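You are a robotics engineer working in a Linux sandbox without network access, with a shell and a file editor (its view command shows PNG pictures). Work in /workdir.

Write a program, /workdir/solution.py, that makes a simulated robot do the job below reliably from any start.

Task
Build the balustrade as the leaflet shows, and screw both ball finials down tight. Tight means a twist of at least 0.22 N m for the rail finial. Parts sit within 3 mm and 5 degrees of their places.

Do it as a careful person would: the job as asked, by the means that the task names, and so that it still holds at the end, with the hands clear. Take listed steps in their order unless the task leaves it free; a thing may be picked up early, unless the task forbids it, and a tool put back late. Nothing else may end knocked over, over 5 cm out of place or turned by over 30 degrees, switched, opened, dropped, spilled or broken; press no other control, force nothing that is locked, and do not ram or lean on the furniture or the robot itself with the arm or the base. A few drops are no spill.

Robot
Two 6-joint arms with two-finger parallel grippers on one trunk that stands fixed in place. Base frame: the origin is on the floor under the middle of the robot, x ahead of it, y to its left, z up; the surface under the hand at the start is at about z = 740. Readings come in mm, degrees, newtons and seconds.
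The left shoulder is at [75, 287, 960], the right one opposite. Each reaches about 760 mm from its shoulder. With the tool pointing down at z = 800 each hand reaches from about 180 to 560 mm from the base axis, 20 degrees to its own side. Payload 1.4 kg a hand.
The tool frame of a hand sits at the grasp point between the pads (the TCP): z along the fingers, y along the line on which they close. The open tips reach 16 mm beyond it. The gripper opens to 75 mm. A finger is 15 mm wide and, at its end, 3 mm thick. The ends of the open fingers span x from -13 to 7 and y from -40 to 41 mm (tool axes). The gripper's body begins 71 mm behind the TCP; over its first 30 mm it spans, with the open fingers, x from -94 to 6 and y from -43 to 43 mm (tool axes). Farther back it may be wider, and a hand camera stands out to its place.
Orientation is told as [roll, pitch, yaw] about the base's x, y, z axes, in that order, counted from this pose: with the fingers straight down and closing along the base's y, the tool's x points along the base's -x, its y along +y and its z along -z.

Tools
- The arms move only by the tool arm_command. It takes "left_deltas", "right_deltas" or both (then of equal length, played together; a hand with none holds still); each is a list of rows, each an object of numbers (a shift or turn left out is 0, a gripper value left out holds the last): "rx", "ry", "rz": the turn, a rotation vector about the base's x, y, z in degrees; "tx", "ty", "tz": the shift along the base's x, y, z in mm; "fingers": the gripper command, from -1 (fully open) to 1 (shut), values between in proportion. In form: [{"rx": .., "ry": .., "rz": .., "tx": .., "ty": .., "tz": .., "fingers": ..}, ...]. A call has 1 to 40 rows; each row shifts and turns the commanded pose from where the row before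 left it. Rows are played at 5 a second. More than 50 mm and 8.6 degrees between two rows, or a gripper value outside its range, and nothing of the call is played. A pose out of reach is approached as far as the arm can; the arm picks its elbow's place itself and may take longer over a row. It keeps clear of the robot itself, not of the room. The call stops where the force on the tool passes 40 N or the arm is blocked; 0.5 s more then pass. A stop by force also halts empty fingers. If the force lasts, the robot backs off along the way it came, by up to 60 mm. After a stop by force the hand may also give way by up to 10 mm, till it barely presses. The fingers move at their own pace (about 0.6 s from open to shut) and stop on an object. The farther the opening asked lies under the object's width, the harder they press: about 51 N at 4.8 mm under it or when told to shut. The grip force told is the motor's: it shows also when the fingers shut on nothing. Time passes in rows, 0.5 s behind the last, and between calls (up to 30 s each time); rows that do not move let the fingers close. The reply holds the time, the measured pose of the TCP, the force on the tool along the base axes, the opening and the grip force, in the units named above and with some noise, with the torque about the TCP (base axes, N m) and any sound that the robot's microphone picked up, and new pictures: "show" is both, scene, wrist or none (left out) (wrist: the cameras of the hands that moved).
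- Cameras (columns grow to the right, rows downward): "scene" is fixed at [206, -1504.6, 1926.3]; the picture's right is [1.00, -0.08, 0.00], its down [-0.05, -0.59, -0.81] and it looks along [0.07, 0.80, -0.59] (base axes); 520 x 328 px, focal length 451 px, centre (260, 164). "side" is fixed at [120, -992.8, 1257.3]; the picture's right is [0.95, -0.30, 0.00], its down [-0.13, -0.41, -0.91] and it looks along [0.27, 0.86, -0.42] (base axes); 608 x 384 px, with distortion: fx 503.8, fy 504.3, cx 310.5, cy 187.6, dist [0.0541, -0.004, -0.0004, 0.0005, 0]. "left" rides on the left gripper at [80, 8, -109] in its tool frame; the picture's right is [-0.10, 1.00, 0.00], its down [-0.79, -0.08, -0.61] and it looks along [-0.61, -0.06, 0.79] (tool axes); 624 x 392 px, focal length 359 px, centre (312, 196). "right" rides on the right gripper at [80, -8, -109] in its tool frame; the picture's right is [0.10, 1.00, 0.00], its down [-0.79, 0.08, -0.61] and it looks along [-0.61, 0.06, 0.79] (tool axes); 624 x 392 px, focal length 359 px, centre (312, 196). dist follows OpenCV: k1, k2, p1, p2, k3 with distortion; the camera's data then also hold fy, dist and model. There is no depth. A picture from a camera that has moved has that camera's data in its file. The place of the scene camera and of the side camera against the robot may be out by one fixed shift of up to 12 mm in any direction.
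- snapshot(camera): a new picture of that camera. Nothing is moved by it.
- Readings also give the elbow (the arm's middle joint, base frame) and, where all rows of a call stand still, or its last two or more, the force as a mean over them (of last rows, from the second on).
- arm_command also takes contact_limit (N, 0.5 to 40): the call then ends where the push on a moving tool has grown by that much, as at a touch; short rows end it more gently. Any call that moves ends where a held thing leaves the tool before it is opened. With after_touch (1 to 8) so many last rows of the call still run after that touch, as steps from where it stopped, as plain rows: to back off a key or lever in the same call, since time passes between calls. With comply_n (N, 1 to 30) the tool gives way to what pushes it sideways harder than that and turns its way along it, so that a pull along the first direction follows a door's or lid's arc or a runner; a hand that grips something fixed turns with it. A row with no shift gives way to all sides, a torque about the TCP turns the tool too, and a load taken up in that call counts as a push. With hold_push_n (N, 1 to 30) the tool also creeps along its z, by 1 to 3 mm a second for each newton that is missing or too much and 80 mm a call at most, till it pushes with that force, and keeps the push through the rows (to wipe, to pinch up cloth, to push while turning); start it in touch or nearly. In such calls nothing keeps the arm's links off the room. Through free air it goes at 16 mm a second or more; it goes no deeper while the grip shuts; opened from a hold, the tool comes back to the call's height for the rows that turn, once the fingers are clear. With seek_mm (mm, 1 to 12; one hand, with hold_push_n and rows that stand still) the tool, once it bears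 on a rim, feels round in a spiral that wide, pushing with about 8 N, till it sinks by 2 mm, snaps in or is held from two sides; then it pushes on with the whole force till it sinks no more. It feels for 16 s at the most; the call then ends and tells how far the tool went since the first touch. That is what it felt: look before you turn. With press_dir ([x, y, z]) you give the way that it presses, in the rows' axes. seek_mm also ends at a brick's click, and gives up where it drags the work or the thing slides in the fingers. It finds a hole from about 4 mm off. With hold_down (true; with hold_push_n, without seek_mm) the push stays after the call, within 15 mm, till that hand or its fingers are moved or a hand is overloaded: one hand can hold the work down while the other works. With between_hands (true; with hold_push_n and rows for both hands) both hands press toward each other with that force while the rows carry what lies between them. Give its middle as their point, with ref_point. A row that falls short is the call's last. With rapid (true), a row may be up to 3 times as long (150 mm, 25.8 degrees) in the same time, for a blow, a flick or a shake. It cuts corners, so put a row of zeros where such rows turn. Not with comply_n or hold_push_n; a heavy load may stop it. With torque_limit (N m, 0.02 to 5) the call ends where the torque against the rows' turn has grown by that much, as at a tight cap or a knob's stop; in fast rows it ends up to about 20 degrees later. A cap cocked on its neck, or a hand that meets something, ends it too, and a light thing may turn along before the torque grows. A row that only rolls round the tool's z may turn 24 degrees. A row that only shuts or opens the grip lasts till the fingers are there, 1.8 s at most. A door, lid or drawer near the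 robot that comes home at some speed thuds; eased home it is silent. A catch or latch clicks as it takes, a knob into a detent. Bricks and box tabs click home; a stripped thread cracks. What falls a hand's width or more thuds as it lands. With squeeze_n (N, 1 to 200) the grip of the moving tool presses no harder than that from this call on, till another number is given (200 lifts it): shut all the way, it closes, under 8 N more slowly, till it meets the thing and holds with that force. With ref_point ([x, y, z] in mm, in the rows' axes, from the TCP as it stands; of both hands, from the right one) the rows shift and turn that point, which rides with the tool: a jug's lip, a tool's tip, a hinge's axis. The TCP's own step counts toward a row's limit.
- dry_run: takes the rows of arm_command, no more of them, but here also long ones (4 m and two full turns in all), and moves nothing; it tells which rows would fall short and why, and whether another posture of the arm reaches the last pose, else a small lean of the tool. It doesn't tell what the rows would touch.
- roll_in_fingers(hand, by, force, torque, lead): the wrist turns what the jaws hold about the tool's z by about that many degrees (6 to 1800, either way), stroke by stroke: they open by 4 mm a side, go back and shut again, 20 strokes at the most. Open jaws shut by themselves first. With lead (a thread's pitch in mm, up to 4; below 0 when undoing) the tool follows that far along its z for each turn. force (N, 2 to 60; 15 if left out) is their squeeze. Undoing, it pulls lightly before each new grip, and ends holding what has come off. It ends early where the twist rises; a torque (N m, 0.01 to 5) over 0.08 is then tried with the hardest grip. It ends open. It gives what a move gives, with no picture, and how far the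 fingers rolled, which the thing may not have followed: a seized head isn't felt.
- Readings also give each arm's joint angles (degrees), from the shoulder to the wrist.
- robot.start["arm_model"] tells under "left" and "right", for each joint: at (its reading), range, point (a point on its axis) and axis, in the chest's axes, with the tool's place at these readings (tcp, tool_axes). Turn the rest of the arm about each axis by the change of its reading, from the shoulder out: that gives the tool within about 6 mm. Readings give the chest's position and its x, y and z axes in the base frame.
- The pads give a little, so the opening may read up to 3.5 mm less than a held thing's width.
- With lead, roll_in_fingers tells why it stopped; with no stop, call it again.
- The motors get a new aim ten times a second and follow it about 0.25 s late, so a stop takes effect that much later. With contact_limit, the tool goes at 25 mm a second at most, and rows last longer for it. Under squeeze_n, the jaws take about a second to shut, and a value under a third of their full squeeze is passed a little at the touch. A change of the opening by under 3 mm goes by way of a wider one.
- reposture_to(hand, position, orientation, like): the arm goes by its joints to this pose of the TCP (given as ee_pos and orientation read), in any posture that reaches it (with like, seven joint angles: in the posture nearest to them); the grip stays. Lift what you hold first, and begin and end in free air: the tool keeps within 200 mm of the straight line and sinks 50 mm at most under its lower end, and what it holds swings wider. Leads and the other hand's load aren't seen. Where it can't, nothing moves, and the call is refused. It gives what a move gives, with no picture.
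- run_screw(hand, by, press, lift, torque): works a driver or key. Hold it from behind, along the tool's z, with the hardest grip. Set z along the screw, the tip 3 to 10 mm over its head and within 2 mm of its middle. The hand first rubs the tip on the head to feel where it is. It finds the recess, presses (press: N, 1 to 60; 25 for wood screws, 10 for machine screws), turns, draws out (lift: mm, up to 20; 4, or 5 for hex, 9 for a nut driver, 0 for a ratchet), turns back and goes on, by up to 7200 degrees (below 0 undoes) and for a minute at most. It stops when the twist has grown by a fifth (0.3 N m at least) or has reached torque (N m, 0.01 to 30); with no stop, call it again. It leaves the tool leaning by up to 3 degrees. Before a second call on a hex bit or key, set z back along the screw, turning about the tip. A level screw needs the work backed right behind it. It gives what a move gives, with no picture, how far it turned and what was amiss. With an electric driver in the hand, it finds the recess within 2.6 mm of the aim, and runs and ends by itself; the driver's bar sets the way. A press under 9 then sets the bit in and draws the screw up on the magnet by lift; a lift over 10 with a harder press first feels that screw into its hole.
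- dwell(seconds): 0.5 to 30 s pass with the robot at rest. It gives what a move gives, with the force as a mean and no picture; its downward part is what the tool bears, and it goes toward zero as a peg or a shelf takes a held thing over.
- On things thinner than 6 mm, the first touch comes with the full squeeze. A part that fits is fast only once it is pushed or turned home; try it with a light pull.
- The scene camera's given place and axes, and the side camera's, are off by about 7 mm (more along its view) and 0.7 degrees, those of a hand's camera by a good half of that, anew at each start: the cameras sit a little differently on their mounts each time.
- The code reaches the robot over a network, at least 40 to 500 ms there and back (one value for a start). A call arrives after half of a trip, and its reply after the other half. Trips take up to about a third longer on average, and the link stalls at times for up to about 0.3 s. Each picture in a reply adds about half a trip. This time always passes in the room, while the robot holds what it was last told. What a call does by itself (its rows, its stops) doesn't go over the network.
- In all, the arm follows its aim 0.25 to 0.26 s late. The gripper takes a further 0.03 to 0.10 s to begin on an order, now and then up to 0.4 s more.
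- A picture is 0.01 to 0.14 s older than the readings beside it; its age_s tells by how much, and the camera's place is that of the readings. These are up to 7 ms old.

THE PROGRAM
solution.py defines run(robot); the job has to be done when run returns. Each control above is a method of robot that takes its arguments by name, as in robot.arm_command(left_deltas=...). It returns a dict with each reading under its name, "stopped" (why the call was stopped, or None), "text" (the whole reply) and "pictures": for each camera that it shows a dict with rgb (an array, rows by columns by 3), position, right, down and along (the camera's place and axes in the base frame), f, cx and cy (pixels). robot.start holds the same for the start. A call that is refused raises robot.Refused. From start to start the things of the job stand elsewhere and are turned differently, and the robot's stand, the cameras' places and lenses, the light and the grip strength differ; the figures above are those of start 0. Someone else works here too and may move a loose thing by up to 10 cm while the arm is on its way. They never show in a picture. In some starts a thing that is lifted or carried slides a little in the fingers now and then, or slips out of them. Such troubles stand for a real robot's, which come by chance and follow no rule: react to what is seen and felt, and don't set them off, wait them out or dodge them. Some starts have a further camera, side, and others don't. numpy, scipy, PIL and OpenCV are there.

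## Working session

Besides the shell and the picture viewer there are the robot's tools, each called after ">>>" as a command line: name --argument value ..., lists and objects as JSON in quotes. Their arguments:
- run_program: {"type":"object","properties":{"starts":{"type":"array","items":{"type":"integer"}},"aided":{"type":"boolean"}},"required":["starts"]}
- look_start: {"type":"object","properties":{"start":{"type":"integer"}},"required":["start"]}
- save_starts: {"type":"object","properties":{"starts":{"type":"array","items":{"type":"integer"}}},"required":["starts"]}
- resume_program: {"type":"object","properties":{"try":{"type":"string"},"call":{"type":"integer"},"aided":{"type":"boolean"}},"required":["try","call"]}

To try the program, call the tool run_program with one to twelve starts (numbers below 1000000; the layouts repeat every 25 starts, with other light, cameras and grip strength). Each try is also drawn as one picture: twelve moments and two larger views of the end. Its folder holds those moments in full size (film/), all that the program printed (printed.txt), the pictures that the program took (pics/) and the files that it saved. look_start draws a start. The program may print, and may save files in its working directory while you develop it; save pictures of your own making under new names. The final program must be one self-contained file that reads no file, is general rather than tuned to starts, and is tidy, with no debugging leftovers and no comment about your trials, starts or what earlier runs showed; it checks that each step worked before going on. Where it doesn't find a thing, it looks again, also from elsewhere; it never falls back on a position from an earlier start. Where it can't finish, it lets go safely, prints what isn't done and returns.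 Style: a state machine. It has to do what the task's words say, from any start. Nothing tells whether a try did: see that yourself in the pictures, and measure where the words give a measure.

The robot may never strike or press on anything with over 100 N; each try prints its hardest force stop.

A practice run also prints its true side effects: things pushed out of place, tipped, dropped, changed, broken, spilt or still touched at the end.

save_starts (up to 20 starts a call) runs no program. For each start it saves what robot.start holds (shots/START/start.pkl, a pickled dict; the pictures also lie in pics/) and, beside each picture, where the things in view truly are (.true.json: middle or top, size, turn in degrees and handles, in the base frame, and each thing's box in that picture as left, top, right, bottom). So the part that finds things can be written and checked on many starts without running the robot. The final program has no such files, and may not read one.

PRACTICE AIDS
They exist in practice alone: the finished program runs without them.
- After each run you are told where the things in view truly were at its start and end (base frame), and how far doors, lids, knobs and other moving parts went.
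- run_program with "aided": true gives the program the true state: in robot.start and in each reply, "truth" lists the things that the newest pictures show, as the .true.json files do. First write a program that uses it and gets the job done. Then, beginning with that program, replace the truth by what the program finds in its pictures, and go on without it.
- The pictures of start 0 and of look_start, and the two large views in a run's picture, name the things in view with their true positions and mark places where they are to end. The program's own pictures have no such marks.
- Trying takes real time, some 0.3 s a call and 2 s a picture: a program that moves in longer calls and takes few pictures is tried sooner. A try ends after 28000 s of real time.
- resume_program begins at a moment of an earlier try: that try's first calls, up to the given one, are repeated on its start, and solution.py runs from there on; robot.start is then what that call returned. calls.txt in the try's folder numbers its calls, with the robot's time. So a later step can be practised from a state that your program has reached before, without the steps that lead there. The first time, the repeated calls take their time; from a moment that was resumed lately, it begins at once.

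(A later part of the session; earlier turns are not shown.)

```bash
cd /workdir && cat src/60_chart* src/62_floor*
```

```text
# ---------------------------------------------------------------- where things are

MARKED_BY = {kind: kind for kind in ROUND_KINDS} | {"rod": "tip", "rail": "eye"}


def standing_levels(kind):
    """Heights at which a sighted thing is found when it stands upright."""
    if kind in ROUND_KINDS:
        return [floor + SHAPES[kind].height / 2 for floor in (TABLE_Z, BOARD_Z)]
    return [TABLE_Z + offset[2] for feature, offset in BASE_FEATURES if feature == kind][:1]


@dataclass(eq=False)
class Mark:
    """A point that is followed from picture to picture. In a hand, its place and axis count in tool axes."""
    kind: str
    carrier: Arm = None
    credit: float = 0.0
    seen: int = -1          # number of the last picture that showed it
    levelled: bool = False
    spread: np.ndarray = field(default_factory=lambda: np.zeros((3, 3)))
    top: np.ndarray = field(default_factory=lambda: np.zeros(3))

    def vote(self, axis, sense, weight):
        self.spread = 0.9 * self.spread + weight * np.outer(axis, axis)
        self.top = 0.9 * self.top + weight * sense * axis

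    def axis(self):
        axis = np.linalg.eigh(self.spread)[1][:, 2]
        return axis * np.copysign(1, axis @ self.top)


class Chart:
    """A Kalman filter over both arms' build errors and all marks. The base is one mark: x, y and yaw."""

    def __init__(self, arms, seats):
        self.arms, self.seats, self.marks, self.pictures = arms, seats, [], 0
        self.rough, self.started = True, 0      # whether this is a first pass, and how many marks were started
        self.matched = []                       # the known marks in the last picture, once for each feature shown
        self.seeking_base = False               # whether the base may have left the place where it was
        self.postures = {arm: np.zeros(6) for arm in arms}
        self.state = np.tile(Build.USUAL, 2)
        self.doubt = np.diag(np.tile(Build.SPREAD, 2) ** 2)
        self.rebuild()

    def slot(self, owner):
        if isinstance(owner, Arm):
            return len(Build.USUAL) * self.arms.index(owner) + np.arange(len(Build.USUAL))
        return 2 * len(Build.USUAL) + 3 * self.marks.index(owner) + np.arange(3)

    def value(self, mark):
        return self.state[self.slot(mark)]

    def place(self, mark):
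        if mark.carrier is None:
            return self.value(mark)
        place, axes = mark.carrier.pose()
        return place + axes @ self.value(mark)

    def sigma(self, mark):
        return np.sqrt(np.diag(self.doubt)[self.slot(mark)])

    def of(self, *kinds):
        """Marks outside the hands, the most trusted first."""
        return sorted((m for m in self.marks if m.kind in kinds and m.carrier is None), key=lambda m: (-m.credit, -m.seen))

    def add(self, mark, value, sigma):
        self.marks.append(mark)
        self.started += 1
        self.state, self.doubt = np.r_[self.state, value], np.pad(self.doubt, (0, 3))
        self.doubt[self.slot(mark), self.slot(mark)] = np.square(sigma)
        return mark

    def loosen(self, marks, shift, twist=(0, 0, 0), pivot=np.zeros(3)):
        """The marks may have moved as one body: by this much along each axis, and by this much about the pivot."""
        moves = [riding(self.value(mark) - pivot) for mark in marks]
        moves = np.vstack([np.vstack([move[:2] * [1, 1, 0, 0, 0, 1], np.eye(6)[5]]) if mark.kind == "base" else move
                           for mark, move in zip(marks, moves)]) * np.r_[shift, twist]
        slots = np.ravel([self.slot(mark) for mark in marks])
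        self.doubt[np.ix_(slots, slots)] += moves @ moves.T

    def drop(self, *marks):
        for mark in marks:
            if mark in self.marks:
                keep = np.setdiff1d(np.arange(len(self.state)), self.slot(mark))
                self.state, self.doubt = self.state[keep], self.doubt[np.ix_(keep, keep)]
                self.marks.remove(mark)

    def features(self):
        """All that a picture may show: (mark, kind, offset on the base)."""
        return [(mark, kind, offset) for mark in self.marks
                for kind, offset in (BASE_FEATURES if mark.kind == "base" else [(mark.kind, None)])]

    def expected(self, view):
        """Rays and angular sizes of the features that should be in the picture."""
        place, axes = view.camera()
        seen = [((Base(self.value(mark)).point(offset[0], offset[2]) if mark.kind == "base" else self.place(mark)) - place) @ axes
                for mark, _, offset in self.features()]
        return [(unit(v), SPANS[kind] / norm(v)) for v, (_, kind, _) in zip(seen, self.features())
                if view.shows(v, 0) and 50 < norm(v) < 450]

    def linearise(self, view, state, pairs):
        """Misses (across the ray, and in log distance), their slopes and their noise for (sighting, feature) pairs."""
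        builds = {arm: Build(arm.build.side, state[self.slot(arm)]) for arm in view.slopes}
        eye, eye_axes = builds[view.arm].camera(view.joints, view.way)
        hands = {arm: build.tool(arm.joints, arm.leaning()) for arm, build in builds.items() if arm.held}
        misses, slopes, noises = [], [], []
        for sighting, (mark, _, offset) in pairs:
            slot, moves = self.slot(mark), np.zeros((3, len(state)))
            point, moves[:, slot] = state[slot], np.eye(3)
            if mark.kind == "base":
                lever = about(2, point[2]) @ offset
                point, moves[:, slot[2]] = np.r_[point[:2], TABLE_Z] + lever, riding(lever)[:, 5]
            elif mark.carrier:
                hand, moves[:, slot] = hands[mark.carrier]
                point = hand + moves[:, slot] @ point
                moves[:, self.slot(mark.carrier)] = riding(point - hand) @ view.slopes[mark.carrier][0]
            moves[:, self.slot(view.arm)] -= riding(point - eye) @ view.slopes[view.arm][1]
            seen = (point - eye) @ eye_axes
            across, distance = turn_onto(sighting.ray)[:, :2].T, norm(seen)
            misses.append(np.r_[-across @ seen / distance, np.log(sighting.distance / distance)])
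            slopes.append(np.vstack([across - np.outer(across @ seen, seen) / distance ** 2, seen / distance]) @ eye_axes.T @ moves / distance)
            bearing = np.hypot(sighting.blur * SPANS[sighting.kind], 0.25) / sighting.distance
            noises.append([bearing, bearing, 0.015 + 0.8 * sighting.blur])
        return np.ravel(misses), np.vstack(slopes), np.ravel(noises) ** 2

    def pair_up(self, view, sightings):
        """The likeliest set of pairs: each match narrows down where the other things should appear."""
        pairs = [(s, feature) for s in sightings for feature in self.features() if feature[1] == s.kind]
        if not pairs:
            return []
        misses, slopes, noises = self.linearise(view, self.state, pairs)
        every = np.arange(len(pairs))

        def gains(misses, spread):
            blocks, each = spread.reshape(len(pairs), 3, -1, 3)[every, :, every], misses.reshape(-1, 3)
            surprise = np.sum(each * np.linalg.solve(blocks, each[..., None])[..., 0], 1)
            return np.where(np.abs(each).max(1) < 0.5, -0.5 * (surprise + np.linalg.slogdet(blocks + 1e-12 * np.eye(3))[1]) - 1, -1)

        def follow_from(first, misses, spread):
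            chosen, total, free = [], 0.0, np.ones(len(pairs), bool)
            while (gain := gains(misses, spread)[first]) > 0 and free[first]:
                chosen, total = chosen + [pairs[first]], total + gain
                free &= [s is not pairs[first][0] and (f[0] is not pairs[first][1][0] or f[2] is not pairs[first][1][2]) for s, f in pairs]
                rows = 3 * first + np.arange(3)
                pull = np.linalg.solve(spread[np.ix_(rows, rows)], spread[rows]).T
                misses, spread = misses - pull @ misses[rows], spread - pull @ spread[rows] + np.diag(np.isin(np.arange(len(misses)), rows))
                first = np.argmax(np.where(free, gains(misses, spread), -9))
            return total, chosen

        spread = slopes @ self.doubt @ slopes.T + 2 * np.diag(noises)
        return max((follow_from(first, misses, spread) for first in np.argsort(-gains(misses, spread))[:6]),
                   key=lambda outcome: outcome[0])[1]

    def absorb(self, view, sightings):
        """Takes in a picture: corrects builds and marks, starts new marks and discredits those that are gone."""
        self.pictures += 1
        postures = {arm: arm.joints for arm in self.arms if arm.held} | {view.arm: view.joints}
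        self.age(postures)
        view.slopes = {arm: arm.build.slopes(joints) for arm, joints in postures.items()}
        pairs = self.pair_up(view, sightings)
        place, axes = view.camera()
        for sighting in sightings:
            point = place + axes @ sighting.ray * sighting.distance
            if all(sighting is not paired for paired, _ in pairs) and self.could_be_new(sighting, point):
                mark = self.add(Mark(sighting.kind), point, 100)
                pairs.append((sighting, (mark, mark.kind, None)))
        if pairs:
            self.correct(view, pairs)
        axes = view.camera()[1]
        for sighting, (mark, _, _) in pairs:
            mark.credit, mark.seen = min(mark.credit + sighting.quality, 3.0), self.pictures
            axis = axes @ sighting.axis @ (mark.carrier.pose()[1] if mark.carrier else np.eye(3))
            mark.vote(axis, sighting.sense, sighting.quality * (0.03 / sighting.blur) ** 2)
            self.level(mark)
        self.matched = [mark for _, (mark, _, _) in pairs if mark.credit > 1]
        self.rebuild()
        self.discredit(view, sightings)
        self.find_base()

    def could_be_new(self, sighting, point):
        """Whether an unmatched sighting is clear, and lies where such a thing can be."""
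        kind, slack = sighting.kind, 10 + 0.12 * sighting.distance
        if sighting.quality < 0.5 or sighting.distance > 800 or norm(point[:2]) > 950 or point[2] < TABLE_Z - slack:
            return False
        if kind in BASE_KINDS:
            return (self.seeking_base or not self.of("base")) and abs(point[2] - standing_levels(kind)[0]) < slack
        if any(mark.carrier and mark.kind == kind and norm(self.place(mark) - point) < 45 for mark in self.marks):
            return False
        seats = [Base(self.value(mark)).point(seat.x + end, 0) for mark in self.of("base") for seat in self.seats
                 for end in ((-POST_X, POST_X) if seat.kind == "rail" else (0,)) if seat.tried and MARKED_BY[seat.kind] == kind]
        if any(norm((point - seat)[:2]) < slack for seat in seats):
            return True
        return point[2] < (TABLE_Z + ROD_TOP if kind == "tip" else BOARD_Z + 30) + slack

    def age(self, postures):
        """All drifts a little from picture to picture, and an arm's passing offsets fade as it moves."""
        for arm, joints in postures.items():
            slot, kept = self.slot(arm)[24:], 0.93 * np.exp(-np.abs(joints - self.postures[arm]).max() / 20)
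            self.postures[arm] = joints
            self.state[slot] *= kept
            self.doubt[slot] *= kept
            self.doubt[:, slot] *= kept
            self.doubt[slot, slot] += (1 - kept ** 2) * Build.SPREAD[24:] ** 2
        drifts = [[0.08, 0.08, 0.02 if mark.levelled or mark.kind == "base" else 0.08] for mark in self.marks]
        self.doubt += np.diag(np.r_[np.tile(0.008 * Build.SPREAD, 2), np.ravel(drifts)] ** 2)
        self.rebuild()

    def rebuild(self):
        for arm in self.arms:
            arm.build = Build(arm.build.side, self.state[self.slot(arm)])

    def correct(self, view, pairs):
        state = self.state
        for round_ in range(3):
            misses, slopes, noises = self.linearise(view, state, pairs)
            if round_:
                noises = noises * np.repeat(np.maximum(1, np.sum((misses ** 2 / noises).reshape(-1, 3), 1) / 5), 3)
            gain = np.linalg.solve(slopes @ self.doubt @ slopes.T + np.diag(noises), slopes @ self.doubt).T
            state = self.state + gain @ (misses + slopes @ (state - self.state))
        doubt = self.doubt - gain @ slopes @ self.doubt
        self.state, self.doubt = state, (doubt + doubt.T) / 2
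        self.rebuild()

    def level(self, mark):
        """Pins an upright thing's height, once only one of its usual heights fits."""
        if self.rough or mark.levelled or mark.carrier or (mark.kind in ROUND_KINDS and abs(mark.axis()[2]) < 0.985):
            return
        slot = self.slot(mark)[2]
        height, sigma = self.state[slot], self.sigma(mark)[2]
        fitting = [z for z in standing_levels(mark.kind) if abs(z - height) < 2.5 * sigma + 1]
        if len(fitting) == 1 and (sigma < 2 or mark.kind not in ROUND_KINDS):
            gain = self.doubt[slot] / (sigma ** 2 + 0.1)
            self.state, self.doubt = self.state + gain * (fitting[0] - height), self.doubt - np.outer(gain, self.doubt[slot])
            mark.levelled = True

    def discredit(self, view, sightings):
        """A mark loses credit where the picture shows bare furniture, or another thing, in its place."""
        place, axes = view.camera()
        for mark in self.of(*SPANS):
            point = self.value(mark)
            seen = (point - place) @ axes
            if mark.seen == self.pictures or not view.shows(seen, 15) or norm(seen) > 600:
                continue
            bare = view.bare_at(point - 10 * mark.axis() * (mark.kind in ("tip", "stud", "shoulder")))
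            taken = any(norm(np.cross(seen, s.ray)) < 0.7 * SPANS[mark.kind] and s.quality > 0.7
                        and abs(s.distance - norm(seen)) < 0.15 * norm(seen) for s in sightings)
            if self.sigma(mark).max() < 12 + 0.02 * norm(seen) and (bare or taken):
                mark.credit -= min(1.6, 350 / norm(seen)) * (1 if bare else 0.6)
                if mark.credit <= 0:
                    self.drop(mark)

    def find_base(self):
        """Joins stray holes, shoulders and studs into a base, which replaces one that is being sought."""
        strays, old = self.of(*BASE_KINDS), self.of("base")
        if len(strays) < 3 or (old and not self.seeking_base):
            return
        points = np.array([self.value(mark)[:2] for mark in strays])
        guesses = np.array([(i, offset[0]) for i, mark in enumerate(strays) for kind, offset in BASE_FEATURES if kind == mark.kind])
        index, along = guesses[:, 0].astype(int), guesses[:, 1]
        a, b = np.nonzero((along[:, None] > along) & (index[:, None] != index))
        ways = unit(points[index[a]] - points[index[b]])
        centres = (points[index[a]] + points[index[b]] - ways * (along[a] + along[b])[:, None]) / 2
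        fits = norm(centres[:, None] + ways[:, None] * along[:, None] - points[index]) < 9
        scores = fits @ [min(strays[i].credit, 1.5) for i in index] * fits[np.arange(len(a)), a]
        for mark in old:
            scores[norm(centres - self.value(mark)[:2]) > 150] = 0
        if len(a) and scores.max() > 2.6:
            best = scores.argmax()
            yaw = self.value(old[0])[2] if old else 0
            yaw += (heading(ways[best]) - yaw + 90) % 180 - 90
            sigma = 3 + 2 * min(self.sigma(strays[i]).max() for i in index[fits[best]])
            self.drop(*old, *strays)
            self.add(Mark("base", credit=3.0, seen=self.pictures), np.r_[centres[best], yaw], [sigma, sigma, 4])

    def start_over(self):
        """Keeps the estimates as first guesses only, so that pictures taken before calibration can be taken in anew."""
        self.rough = False
        self.drop(*[mark for mark in self.marks if mark.credit < 1.2])
        self.doubt = np.diag(np.r_[np.tile(Build.SPREAD, 2), np.full(3 * len(self.marks), 8.0)] ** 2)
        for mark in self.marks:
            mark.credit = 0.1
        self.rebuild()


# ---------------------------------------------------------------- the furniture

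@dataclass(frozen=True)
class Piece:
    """A surface as seen from above: its level, and what each of SURFACES, seen through that level, says of it."""
    level: float
    votes: tuple
    half: tuple = ()
    count: int = 0


PIECES = {"table": Piece(TABLE_Z, (-0.1, 1, -1, -1, -1, -1, -1)),
          "board": Piece(BOARD_Z, (-0.02, -2, 1, -0.5, 0, -0.2, 0), (148.5, 114), 2),
          "rest": Piece(BOARD_Z, (-0.02, -2, -1, 1, 0, -0.2, 0), (25, 120), 1),
          "holder": Piece(779.0, (-0.02, -2, -2, -1, 1, -0.2, 0), (18, 85), 1),
          "leaflet": Piece(760.0, (-0.02, -2, -2, -1, 0, 1, 0), (20, 210), 1)}     # the strip behind its lower edge


class Floor:
    """The bench from above: for each surface, how well the pictures agree that it lies in each cell."""

    CELL, SHEET = 4.0, 540
    GRID = np.dstack(np.meshgrid(np.arange(-160, 1000, CELL), np.arange(-900, 900, CELL))).astype(np.float32)

    def __init__(self):
        self.tallies = {surface: np.zeros((2,) + self.GRID.shape[:2], np.float32) for surface in PIECES}
        self.searched = np.zeros(self.GRID.shape[:2], bool)     # seen to be bare since a part went missing

    def absorb(self, view):
        place, axes = view.camera()
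        x, y = np.moveaxis(self.GRID - place[:2].astype(np.float32), -1, 0)
        nearness = 200 ** 2 / (x * x + y * y + float(place[2] - BOARD_Z) ** 2 + 150 ** 2)
        nearness *= x * float(axes[0, 2]) + y * float(axes[1, 2]) + float((BOARD_Z - place[2]) * axes[2, 2]) > 40

        def from_above(picture, level):
            warp = view.lens(4) @ axes.T @ np.c_[self.CELL * EX, self.CELL * EY, np.r_[self.GRID[0, 0], level] - place]
            return cv2.warpPerspective(picture, warp, x.shape[::-1], flags=cv2.WARP_INVERSE_MAP | cv2.INTER_LINEAR)

        for surface, piece in PIECES.items():
            votes = nearness * from_above(view.surfaces @ np.float32(piece.votes), piece.level)
            self.tallies[surface] = self.tallies[surface] / (1 + 0.4 * np.abs(votes)) + [votes, np.abs(votes)]
        self.searched |= (from_above(view.bareness(), BOARD_Z - 5) > 0.7) & (nearness > 0.12)

    def evidence(self, surface):
        return self.tallies[surface][0] / (self.tallies[surface][1] + 0.03)

    def fit(self, surface):
        """The poses (x, y, yaw) at which such pieces best fill their places, with bare bench before and beside them."""
        piece, evidence, poses = PIECES[surface], self.evidence(surface), []
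        size = np.round(2 * np.array(piece.half) / self.CELL).astype(int)
        middle = np.array(evidence.shape[::-1]) / 2

        def best_at(yaw):
            axes = about(2, yaw)[:2, :2]
            warp = np.c_[axes, middle - axes @ np.full(2, self.SHEET / 2)]
            sheet = cv2.warpAffine(evidence, warp, (self.SHEET,) * 2, flags=cv2.WARP_INVERSE_MAP | cv2.INTER_LINEAR)
            inner = cv2.boxFilter(sheet, -1, size, anchor=(0, 0), normalize=False)
            outer = cv2.boxFilter(sheet, -1, size + [4, 8], anchor=(4, 4), normalize=False)
            shown = cv2.boxFilter(np.maximum(sheet, 0), -1, size, anchor=(0, 0)) > 0.04
            _, score, _, corner = cv2.minMaxLoc(np.where(shown, 2 * inner - outer, -np.inf))
            return score, *(self.GRID[0, 0] + self.CELL * (warp @ np.r_[corner + (size - 1) / 2, 1])), yaw

        for _ in range(piece.count):
            best = max(map(best_at, np.arange(-60, 120, 4.0)))
            for step in (2, 1, 0.5):
                best = max(best, best_at(best[3] - step), best_at(best[3] + step))
            if best[0] > -size.prod():
                poses.append(np.array(best[1:]))
                evidence[(np.abs((self.GRID - best[1:3]) @ about(2, best[3])[:2, :2]) < piece.half).all(-1)] = -1
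        return poses

    def bare_spots(self):
        """Points of the table and the boards with bare surface all around."""
        spots = []
        for surface in ("table", "board"):
            bare = cv2.erode((self.evidence(surface) > 0.5).astype(np.uint8), np.ones((15, 15)))[::5, ::5] > 0
            spots.append(np.c_[self.GRID[::5, ::5][bare], np.full(bare.sum(), PIECES[surface].level)])
        return np.vstack(spots)

    def hiding_places(self):
        """Points on or beside the known bench where a part could still lie unseen."""
        bench = np.maximum(self.evidence("table"), self.evidence("board")) > 0.5
        near = cv2.blur(bench.astype(np.float32), (61, 61)) > 0.2
        unseen = cv2.erode((near & ~self.searched).astype(np.uint8), np.ones((3, 3)))[::2, ::2] > 0
        return np.c_[self.GRID[::2, ::2][unseen], np.full(unseen.sum(), BOARD_Z + 10)]

    def give_up_around(self, point):
        self.searched |= norm(self.GRID - point[:2]) < 90


def furniture(surface, pose):
    """The solids of a piece at a pose, with some allowance for the pose's error."""
    axes, foot = about(2, pose[2]), np.r_[pose[:2], TABLE_Z]
    boxes = {"board": [([0, 0, 7.5], (151, 116.5, 7.5), 0)],
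             "rest": [([0, 0, 6], (28, 135, 6.5), 0)] + [([0, y, 11], (28, 28, 11), 0) for y in (-90, 90)],
             "holder": [([0, 0, 27], (20, 88, 12), 0)],
             "leaflet": [([42, 0, 132], (156, 218, 8), 61.5), ([130, 0, 65], (85, 218, 65), 0)]}[surface]
    return [Solid(foot + axes @ centre, half, 0, axes @ about(1, -slope)) for centre, half, slope in boxes]
```

```bash
cd /workdir && cat src/65_scene* src/70_planner*
```

```text
# ---------------------------------------------------------------- what is known of the bench

TABLE = Solid(np.array([400.0, 0, TABLE_Z - 50]), (1400, 1400, 50))
SHOULDERS = np.array([[60.0, 300], [60, -300]])


def reach_to(points):
    """Distance over the bench from each of the two shoulders."""
    return norm(np.asarray(points)[..., None, :2] - SHOULDERS)


def squared_up(axis):
    """An axis that is as good as upright, made upright."""
    return UP * np.sign(axis[2]) if abs(axis[2]) > 0.99 else axis


class Scene:
    """Reads the chart's marks as the base and the parts, and keeps track of the furniture and the filled seats."""

    def __init__(self, arms):
        self.arms, self.seats, self.furniture = arms, leaflet_seats(), {}
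        self.eye, self.floor, self.chart = Eye(), Floor(), Chart(arms, self.seats)

    def sightings(self, view):
        return self.eye.read(view, view.camera()[1][2], self.chart.expected(view))

    def absorb(self, view):
        self.chart.absorb(view, self.sightings(view))
        self.floor.absorb(view)
        return view

    def calibrate(self, views):
        """Takes in the first pictures: roughly in several orders, then once more from the most consistent outcome."""
        shots, charts = [(view, self.sightings(view)) for view in views], []
        for _ in range(3):
            charts.append(Chart(self.arms, self.seats))
            for i in RANDOM.permutation(len(shots)):
                charts[-1].absorb(*shots[i])
        self.chart = min(charts, key=lambda chart: chart.started)
        self.chart.start_over()
        for view in views:
            self.absorb(view)

    def fit_furniture(self):
        self.furniture = {surface: [solid for pose in self.floor.fit(surface) for solid in furniture(surface, pose)]
                          for surface, piece in PIECES.items() if piece.count}

    def fresh(self, marks):
        """Whether the last picture showed any of these marks."""
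        return any(mark.seen == self.chart.pictures for mark in marks)

    @property
    def base(self):
        return next((Base(self.chart.value(mark)) for mark in self.chart.of("base")), None)

    def on_axis(self, point, xs=(-POST_X, -HOLE_X, 0, HOLE_X, POST_X)):
        """Whether a point lies over the base, on the line of a post or a rod."""
        base = self.base
        return bool(base) and point[2] > TABLE_Z + BEAM_TOP and any(norm((point - base.point(x, 0))[:2]) < 10 for x in xs)

    def base_marks(self):
        """The base and all that sits on it."""
        return self.chart.of("base") + [mark for mark in self.chart.of(*SPANS) if self.on_axis(self.chart.value(mark))]

    def base_shown(self):
        """How many features of the base, and of what sits on it, the last picture showed."""
        marks = self.base_marks()
        return sum(mark in marks for mark in self.chart.matched)

    def loosen_base(self, amount):
        """Allows for the base having slid, with all that sits on it."""
        self.chart.loosen(self.base_marks(), amount * FLAT, amount / 2 * UP, self.base.point(0, 0))

    def move_base(self, pose):
        """Takes the base to stand at a new pose; what sits on it will be seen anew."""
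        mark, *riders = self.base_marks()
        self.chart.drop(*riders)
        self.chart.state[self.chart.slot(mark)] = pose

    def on_line(self, seat, height):
        """A seat's part with its middle at this height; the line follows a rod that leans in its hole."""
        part = replace(self.base.seated(seat), centre=self.base.point(seat.x, height))
        rod = self.occupant(replace(seat, kind="rod")) if seat.top == ROD_TOP else None
        if rod:
            lean = self.chart.value(rod.marks[0]) - self.base.point(seat.x, 0)
            part.centre += lean * FLAT * min(1.0, (height - BEAM_TOP) / (seat.entry - BEAM_TOP))
        return part

    def open_seats(self, kind=None):
        return [seat for seat in self.seats if not seat.filled and kind in (None, seat.kind)]

    def occupant(self, seat):
        """The best-seen part of the seat's kind on the seat's line, at whatever height."""
        return next((part for part in self.parts(seat.kind) if part.tilt < 20 and self.on_axis(part.centre, [seat.x])), None)

    def parts(self, kind):
        """The parts of a kind outside the hands, the most trusted first."""
        value, parts = self.chart.value, []
        marks = self.chart.of(MARKED_BY[kind])
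        while marks:
            mark = marks.pop(0)
            if kind in ROUND_KINDS:
                axis = UP * np.sign(mark.axis()[2]) if mark.levelled else squared_up(mark.axis())
                axis = -axis if SHAPES[kind].reversible and axis[2] < 0 else axis
                parts.append(Part(kind, value(mark), turn_onto(axis), (mark,)))
                continue
            length, inward = (SHAPES["rod"].height, -mark.axis()) if kind == "rod" else (2 * POST_X, mark.axis())
            mate = next((other for other in marks if abs(norm(value(other) - value(mark)) - length) < 10
                         and angle_between(value(other) - value(mark), inward) < 30), None)
            if mate:
                marks.remove(mate)
                ends = sorted((mark, mate), key=lambda end: -value(end)[2])
                along, middle = unit(value(ends[1]) - value(ends[0])), (value(mark) + value(mate)) / 2
                if kind == "rod":
                    parts.append(Part(kind, middle, turn_onto(-along), tuple(ends)))
                else:
                    axes = about(2, heading(along)) @ about(1, angle_between(along, UP) - 90)
                    parts.append(Part(kind, middle - SHAPES[kind].height / 2 * axes[:, 2], axes, tuple(ends)))
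            elif kind == "rod":
                axis = UP if value(mark)[2] > TABLE_Z + 168 else -inward
                parts.append(Part(kind, value(mark) - length / 2 * axis, turn_onto(axis), (mark,)))
        return parts

    def loose(self, kind):
        """The parts of a kind that still wait for a seat; one that hangs over its seat is among them."""
        seats = self.open_seats(kind)
        parts = [part for part in self.parts(kind) if max(mark.credit for mark in part.marks) > 0.45 and (
            not self.on_axis(part.centre) or self.on_axis(part.centre, [seat.x for seat in seats if seat.tried]))]
        return parts[:len(seats) - sum(bool(arm.held) and arm.held.kind == kind for arm in self.arms)]

    def next_seat(self):
        """The next in the leaflet's order; within a step, the farthest comes first."""
        return min(self.open_seats(), key=lambda seat: (seat.step, -round(self.base.point(seat.x, 0)[0] / 50)))

    def missing(self):
        """The kinds of which not every part is accounted for."""
        held = [arm.held.kind for arm in self.arms if arm.held]
        return [kind for kind in SHAPES if len(self.loose(kind)) + held.count(kind) < len(self.open_seats(kind))]

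    def floors(self):
        """What parts rest on."""
        return ([TABLE] + sum((self.furniture.get(surface, []) for surface in ("board", "rest", "holder")), [])
                + (self.base.footing() if self.base else []))

    def fixtures(self):
        base = self.base
        return self.furniture.get("leaflet", []) + (
            base.posts() + [base.seated(seat).solid() for seat in self.seats if seat.filled] if base else [])

    def things(self, without=()):
        """What stands in the way, but for the part with these marks."""
        return self.fixtures() + [part.solid() for kind in SHAPES for part in self.loose(kind)
                                  if not set(part.marks) & set(without)]

    def solids(self, without=()):
        return self.floors() + self.things(without)

    def refreshed(self, part):
        """The part where its marks now are, turned no more than they demand."""
        if any(mark not in self.chart.marks for mark in part.marks):
            raise Trouble(f"the {part.kind} is no longer where it was")
        new = np.array([self.chart.value(mark) for mark in part.marks])
        old = np.array([min((point for _, point, _ in part.landmarks()), key=lambda point: norm(point - place)) for place in new])
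        correction = turn_onto(new[1] - new[0], old[1] - old[0]) if len(new) == 2 else np.eye(3)
        return replace(part, centre=new.mean(0) + correction @ (part.centre - old.mean(0)), axes=correction @ part.axes)

    def marked(self, part, carrier, sigma, credit):
        """The part with new marks in place of its old ones."""
        self.chart.drop(*part.marks)
        marks, buried = [], part.kind == "rod" and not carrier and part.tilt < 20
        for kind, point, axis in part.landmarks()[:1 if buried else 2]:
            marks.append(self.chart.add(Mark(kind, carrier, credit), point, sigma))
            marks[-1].vote(axis, 1.0, 0.3)
        return replace(part, marks=tuple(marks))

    def take_up(self, arm, part):
        """Notes that a part is now in the hand, where the pads have centred and squared it."""
        place, axes = arm.pose()
        held = axes.T @ part.axes
        held = replace(part, centre=(part.centre - place) @ axes * [1, 0, 1], axes=turn_onto(EY, held[:, 1]) @ held)
        arm.held = self.marked(held, arm, 0.3, 1.0)
        self.allow_sliding(arm, 1.0)

    def allow_sliding(self, arm, amount):
        self.chart.loosen(arm.held.marks, amount * np.array([0.7, 0.1, 0.7]), [0.3, amount, 0.3], 5 * UP)

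    def let_go(self, arm, lands=None):
        """Notes that the hand is empty, and where its part should have come to rest."""
        self.chart.drop(*arm.held.marks)
        arm.held, arm.weight = None, 0.0
        return lands and self.marked(replace(lands, marks=()), None, 2.0, 0.5)


# ---------------------------------------------------------------- choosing grips and stances

PAD_SPOTS = ((-2, 1, 0.0), (0.5, 6.5, 0.3), (3, 11, 0.8))   # where on the pads a part may be held (x, z), and the cost
LIFT = 45.0                                                 # the hand comes and goes straight down and up by this much
RELAY_COST = 3.0


@dataclass
class Grips:
    """Ways to hold a kind of part: its middle and its axes in tool axes, and what each way costs."""
    centres: np.ndarray
    axes: np.ndarray
    costs: np.ndarray

    @staticmethod
    def all_for(kind):
        shape = SHAPES[kind]
        leans = np.arange(-85, 86, 5) if shape.reversible or kind == "rail" else np.arange(-175, 181, 5)
        ways = [(tool_axes(0, lean).T, hold, pad) for lean in leans for hold in shape.holds
                for pad in PAD_SPOTS[:3 if shape.height < 40 or abs(lean) > 30 else 1]]
        return Grips(np.array([[x, 0, z] - hold * axes[:, 2] for axes, hold, (x, z, _) in ways]),
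                     np.array([axes for axes, _, _ in ways]), np.array([pad[2] for _, _, pad in ways]))

    @staticmethod
    def only(held):
        return Grips(held.centre[None], held.axes[None], np.zeros(1))


def hand_pose(part, held):
    """Where the tool is when the part that it holds in this way is at this pose."""
    axes = part.axes @ held.axes.T
    return part.centre - axes @ held.centre, axes


def opening(kind):
    return 2 * SHAPES[kind].radius + 15


@dataclass
class Stances:
    """For each arm and grip, the best way to hold a part at one pose."""
    part: Part
    costs: np.ndarray
    turns: np.ndarray       # of the part about its bore, or end over end
    drops: np.ndarray       # how far over the pose the hand has to let go


@dataclass
class Move:
    """Which arm takes a part and how, and where it sets it down unless it goes to its seat."""
    arm: Arm
    part: Part
    grip: Part
    rise: float
    rest: Part = None


class Planner:
    def __init__(self, scene):
        self.scene, self.arms = scene, scene.arms

    @staticmethod
    def strain(arm, places, axes, gap, floors, things):
        """How awkward each pose of the tool is; infinite where it cannot be taken."""
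        joints, costs = arm.build.solve(places, axes), np.full(len(places), np.inf)
        room = joint_room(joints)
        ok = np.flatnonzero(room > 4)
        balls = arm.build.balls(joints[ok], gap)
        balls[:, 2 * len(FINGER_BALLS):, 3] += 3
        clear = np.min([clearance(balls, floors, 14) + 1.8, clearance(balls, things, 15),
                        arm.room_from_robot(joints[ok], balls, gap)], 0)
        stretch = np.maximum(-35 - joints[ok, 2], 0) / 15
        shunned = sum(3 * np.exp(-np.sum(((joints[ok] - posture) / 12) ** 2, 1)) for posture in arm.shunned)
        costs[ok] = np.where(clear > 3, 6 / np.maximum(clear, 3) + 5 / room[ok] + stretch + shunned, np.inf)
        return costs

    def stances(self, part, grips, things, rise=LIFT, drops=(0,), wanted=True, step=12, sweep=1):
        """Tries the hand all round the part; it must be able to turn back by `sweep` steps from there."""
        turns = about(2, np.arange(0, 360, 180 if part.kind == "rail" else step))
        if part.shape.reversible:
            turns = np.concatenate([turns, turns @ about(0, 180)])
        axes = (part.axes @ turns)[:, None] @ inverse(grips.axes)
        places, floors = part.centre - apply(axes, grips.centres), self.scene.floors()
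        costs, heights = np.full((2, 2) + axes.shape[:2], np.inf)
        for arm, cost, height, live in zip(self.arms, costs, heights, np.broadcast_to(wanted, (2, len(grips.costs)))):
            live = live & (axes[..., 2, 2] < -0.25) & (norm(part.centre[:2] - arm.build.root[:2]) < 740)
            above = np.full(live.shape, np.inf)
            above[live] = self.strain(arm, places[live] + rise * UP, axes[live], opening(part.kind), floors, things)
            for drop in drops:
                live = np.isfinite(above) & np.isinf(cost)
                below = self.strain(arm, places[live] + drop * UP, axes[live], opening(part.kind), floors, things)
                cost[live], height[live] = np.maximum(above[live], below) + drop / 40, drop
        costs = np.max([np.roll(costs, shift, 1) for shift in range(sweep)], 0)
        best = costs.argmin(1)
        return Stances(part, costs.min(1), turns[best], np.take_along_axis(heights, best[:, None], 1)[:, 0])

    def rise_from(self, part):
        """How far a part has to go up to be free."""
        if not self.scene.on_axis(part.centre):
            return LIFT
        seat = min(self.scene.open_seats(part.kind), key=lambda seat: norm(self.scene.base.point(seat.x, seat.z) - part.centre))
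        return max(LIFT, TABLE_Z + seat.hover - part.centre[2])

    def picking(self, part, grips):
        return self.stances(part, grips, self.scene.things(part.marks) + [part.solid()], self.rise_from(part))

    def fitting(self, seat, grips, wanted=True):
        part = self.scene.base.seated(seat)
        drops = [drop for drop in (0, 6, 15, 30, 45, 60, 75) if drop == 0 or seat.z + drop < seat.entry - 14]
        if seat.kind in ("rod", "rail", "finial"):
            drops = drops[:1]
        occupant = self.scene.occupant(seat)
        things = self.scene.things(occupant.marks if occupant else ()) + [part.solid()]
        return self.stances(part, grips, things, seat.hover - seat.z, drops, wanted, sweep=7 if seat.kind == "finial" else 1)

    def rests(self, kind, lying, without):
        """Poses, spread over the bare bench, in which a part could be set down."""
        things, shape = self.scene.things(without), SHAPES[kind]
        spots = self.scene.floor.bare_spots()
        spots = spots[(reach_to(spots).min(1) < 560) & (reach_to(spots).min(1) > 230)]
        around = np.c_[spots + 30 * UP, np.full(len(spots), 25)][:, None]
        room = clearance(around, things + self.scene.base.footing() + ROBOT_BODY, 90)
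        ranks, chosen = room - 0.25 * np.maximum(reach_to(spots).max(1) - 480, 0), []
        ranks[room < 20] = -np.inf
        while len(chosen) < (5 if lying else 14) and np.isfinite(ranks).any():
            chosen.append(spots[ranks.argmax()])
            ranks[norm(spots - chosen[-1]) < (130 if lying else 75)] = -np.inf
        if not lying:
            return [Part(kind, spot + shape.height / 2 * UP, np.eye(3)) for spot in chosen]
        height, tip = (shape.height / 2, 0) if kind == "rail" else (shape.radius, 90)
        parts = [Part(kind, spot + height * UP, about(2, yaw) @ about(1, tip)) for spot in chosen
                 for yaw in np.arange(0, 180 if shape.reversible or kind == "rail" else 360, 45)]
        return [part for part in parts if clearance(part.balls(), things) > 12
                and clearance(part.balls() + [0, 0, 4, 0], self.scene.floors()) > 0]

    def resting(self, part, grips, lying, wanted=True, drops=(0,)):
        things = self.scene.things(part.marks)
        return [self.stances(rest, grips, things + [rest.solid()], drops=drops, wanted=wanted, step=20)
                for rest in self.rests(part.kind, lying, part.marks)]

    @staticmethod
    def cheapest(start, ends, grips):
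        """The least cost from a start to one of the ends, given with their onward costs: cost, end, arm and grip."""
        if not ends:
            return np.inf, None, 0, 0
        totals = np.array([start.costs + end.costs + grips.costs + onward for end, onward in ends])
        end, arm, grip = np.unravel_index(totals.argmin(), totals.shape)
        return totals.min(), ends[end][0], arm, grip

    def move(self, start, grips, arm, grip, rest):
        return Move(self.arms[arm], start.part.turned(start.turns[arm, grip]),
                    Part(start.part.kind, grips.centres[grip], grips.axes[grip]), self.rise_from(start.part), rest)

    def route(self, part, seat):
        """The next move on a part's best way to its seat, by way of rests where one grip cannot do it."""
        grips, long = Grips.all_for(part.kind), part.kind in ("rod", "rail")
        start = self.picking(part, grips)
        ready = long or part.tilt < 1
        if ready:
            cost, _, *how = self.cheapest(start, [(self.fitting(seat, grips, np.isfinite(start.costs)), 0)], grips)
            if cost < 8:
                return self.move(start, grips, *how, None)
        if np.isfinite(start.costs).any():
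            finish, relays = self.fitting(seat, grips), []
            rests = self.resting(part, grips, long)
            for round_ in range(2 if long else 3):
                rests, onward = (rests, relays + [(finish, 0)]) if round_ < 2 else (self.resting(part, grips, True), relays)
                relays = relays + [(rest, self.cheapest(rest, onward, grips)[0] + RELAY_COST) for rest in rests]
                cost, end, *how = self.cheapest(start, relays + [(finish, 0)] * int(ready), grips)
                if np.isfinite(cost):
                    return self.move(start, grips, *how, None if end is finish else end.part)
        for slant in (15, -15, 25, -25) if part.kind == "rail" else ():
            with suppress(Trouble):
                return self.removal(part.turned(about(0, slant)), ROBOT_BODY, 60)
        return self.clearing(part)

    def clearing(self, part):
        """A move that takes a neighbour away from a part which the hand cannot get at."""
        others = [other for kind in ROUND_KINDS for other in self.scene.loose(kind) if other.marks != part.marks]
        for other in sorted(others, key=lambda other: part.solid().distance(other.centre)):
            if part.solid().distance(other.centre) < 150:
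                with suppress(Trouble):
                    return self.removal(other, [part.solid()])
        raise Trouble(f"there is no way to take the {part.kind} to its seat")

    def removal(self, part, avoided, distance=150):
        grips = Grips.all_for(part.kind)
        start = self.picking(part, grips)
        ends = [(rest, 2.0 * lying) for lying in {part.kind == "rail", part.kind == "rail" or bool(part.tilt > 50)}
                for rest in self.resting(part, grips, lying, np.isfinite(start.costs))
                if clearance(rest.part.balls(), avoided, 200) > distance]
        cost, end, *how = self.cheapest(start, ends, grips)
        if np.isinf(cost):
            raise Trouble(f"the {part.kind} cannot be moved aside")
        return self.move(start, grips, *how, end.part)

    def with_held(self, arm):
        """The grip that an arm has, as the only one to be tried."""
        return Grips.only(arm.held), np.array([[each is arm] for each in self.arms])

    def way_in(self, arm, seat):
        """How to turn the held part for its seat, and how far over the seat to let go; None if it cannot be done."""
        stances, index = self.fitting(seat, *self.with_held(arm)), (self.arms.index(arm), 0)
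        return (stances.turns[index], stances.drops[index]) if np.isfinite(stances.costs[index]) else None

    def way_down(self, arm, rest):
        """The pose for setting the held part down, at this rest or else at the best one, and how far over it to let go."""
        (grips, wanted), index = self.with_held(arm), (self.arms.index(arm), 0)
        drops = (0, 3, 6, 12)
        choices = [lambda: [self.stances(rest, grips, self.scene.things(), drops=drops, wanted=wanted)] if rest else [],
                   lambda: self.resting(arm.held, grips, False, wanted, drops) if arm.held.kind in ROUND_KINDS else [],
                   lambda: self.resting(arm.held, grips, True, wanted, drops)]
        for choice in choices:
            best = min(choice(), key=lambda stances: stances.costs[index], default=None)
            if best and np.isfinite(best.costs[index]):
                return best.part.turned(best.turns[index]), best.drops[index]
        raise Trouble(f"there is no place to set the {arm.held.kind} down")

    def part_for(self, seat):
        """The part that lies best for a seat, with the other seats of its kind in mind."""
        base, seats, parts = self.scene.base, self.scene.open_seats(seat.kind), self.scene.loose(seat.kind)
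        far = [np.maximum(reach_to(points), 420) ** 2 for points in ([part.centre for part in parts],
                                                                     [base.point(each.x, 0) for each in seats])]
        hanging = [[self.scene.on_axis(part.centre, [each.x]) for each in seats] for part in parts]
        pairs = linear_sum_assignment((far[0][:, None] + far[1]).min(2) * np.logical_not(hanging))
        return next((parts[i] for i, j in zip(*pairs) if seats[j] is seat), parts[0])

    def orbit(self, ball, gap):
        """The arm, lean and longest run of azimuths with which a hand can be turned round a ball."""
        floors, things, best = self.scene.floors(), self.scene.things(), (0, None, 0, ())
        for arm in self.arms:
            azimuths = heading(ball - arm.build.root) + np.arange(100, -101, -4)
            for lean in range(0, 61, 5):
                axes = tool_axes(azimuths, lean)
                costs = np.max([self.strain(arm, ball + rise * UP - axes @ [-2, 0, 3], axes, gap, floors, things)
                                for rise in (0, LIFT)], 0)
                edges = np.flatnonzero(np.diff(np.r_[0, costs < 2.3, 0])).reshape(-1, 2)
                for first, last in edges:
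                    merit = last - first - lean / 5 - 5 * costs[first:last].mean()
                    if last - first > 8 and (merit > best[0] or not best[1]):
                        best = merit, arm, lean, azimuths[first:last]
        if not best[1]:
            raise Trouble("no hand can be turned round the finial")
        return best[1:]
```

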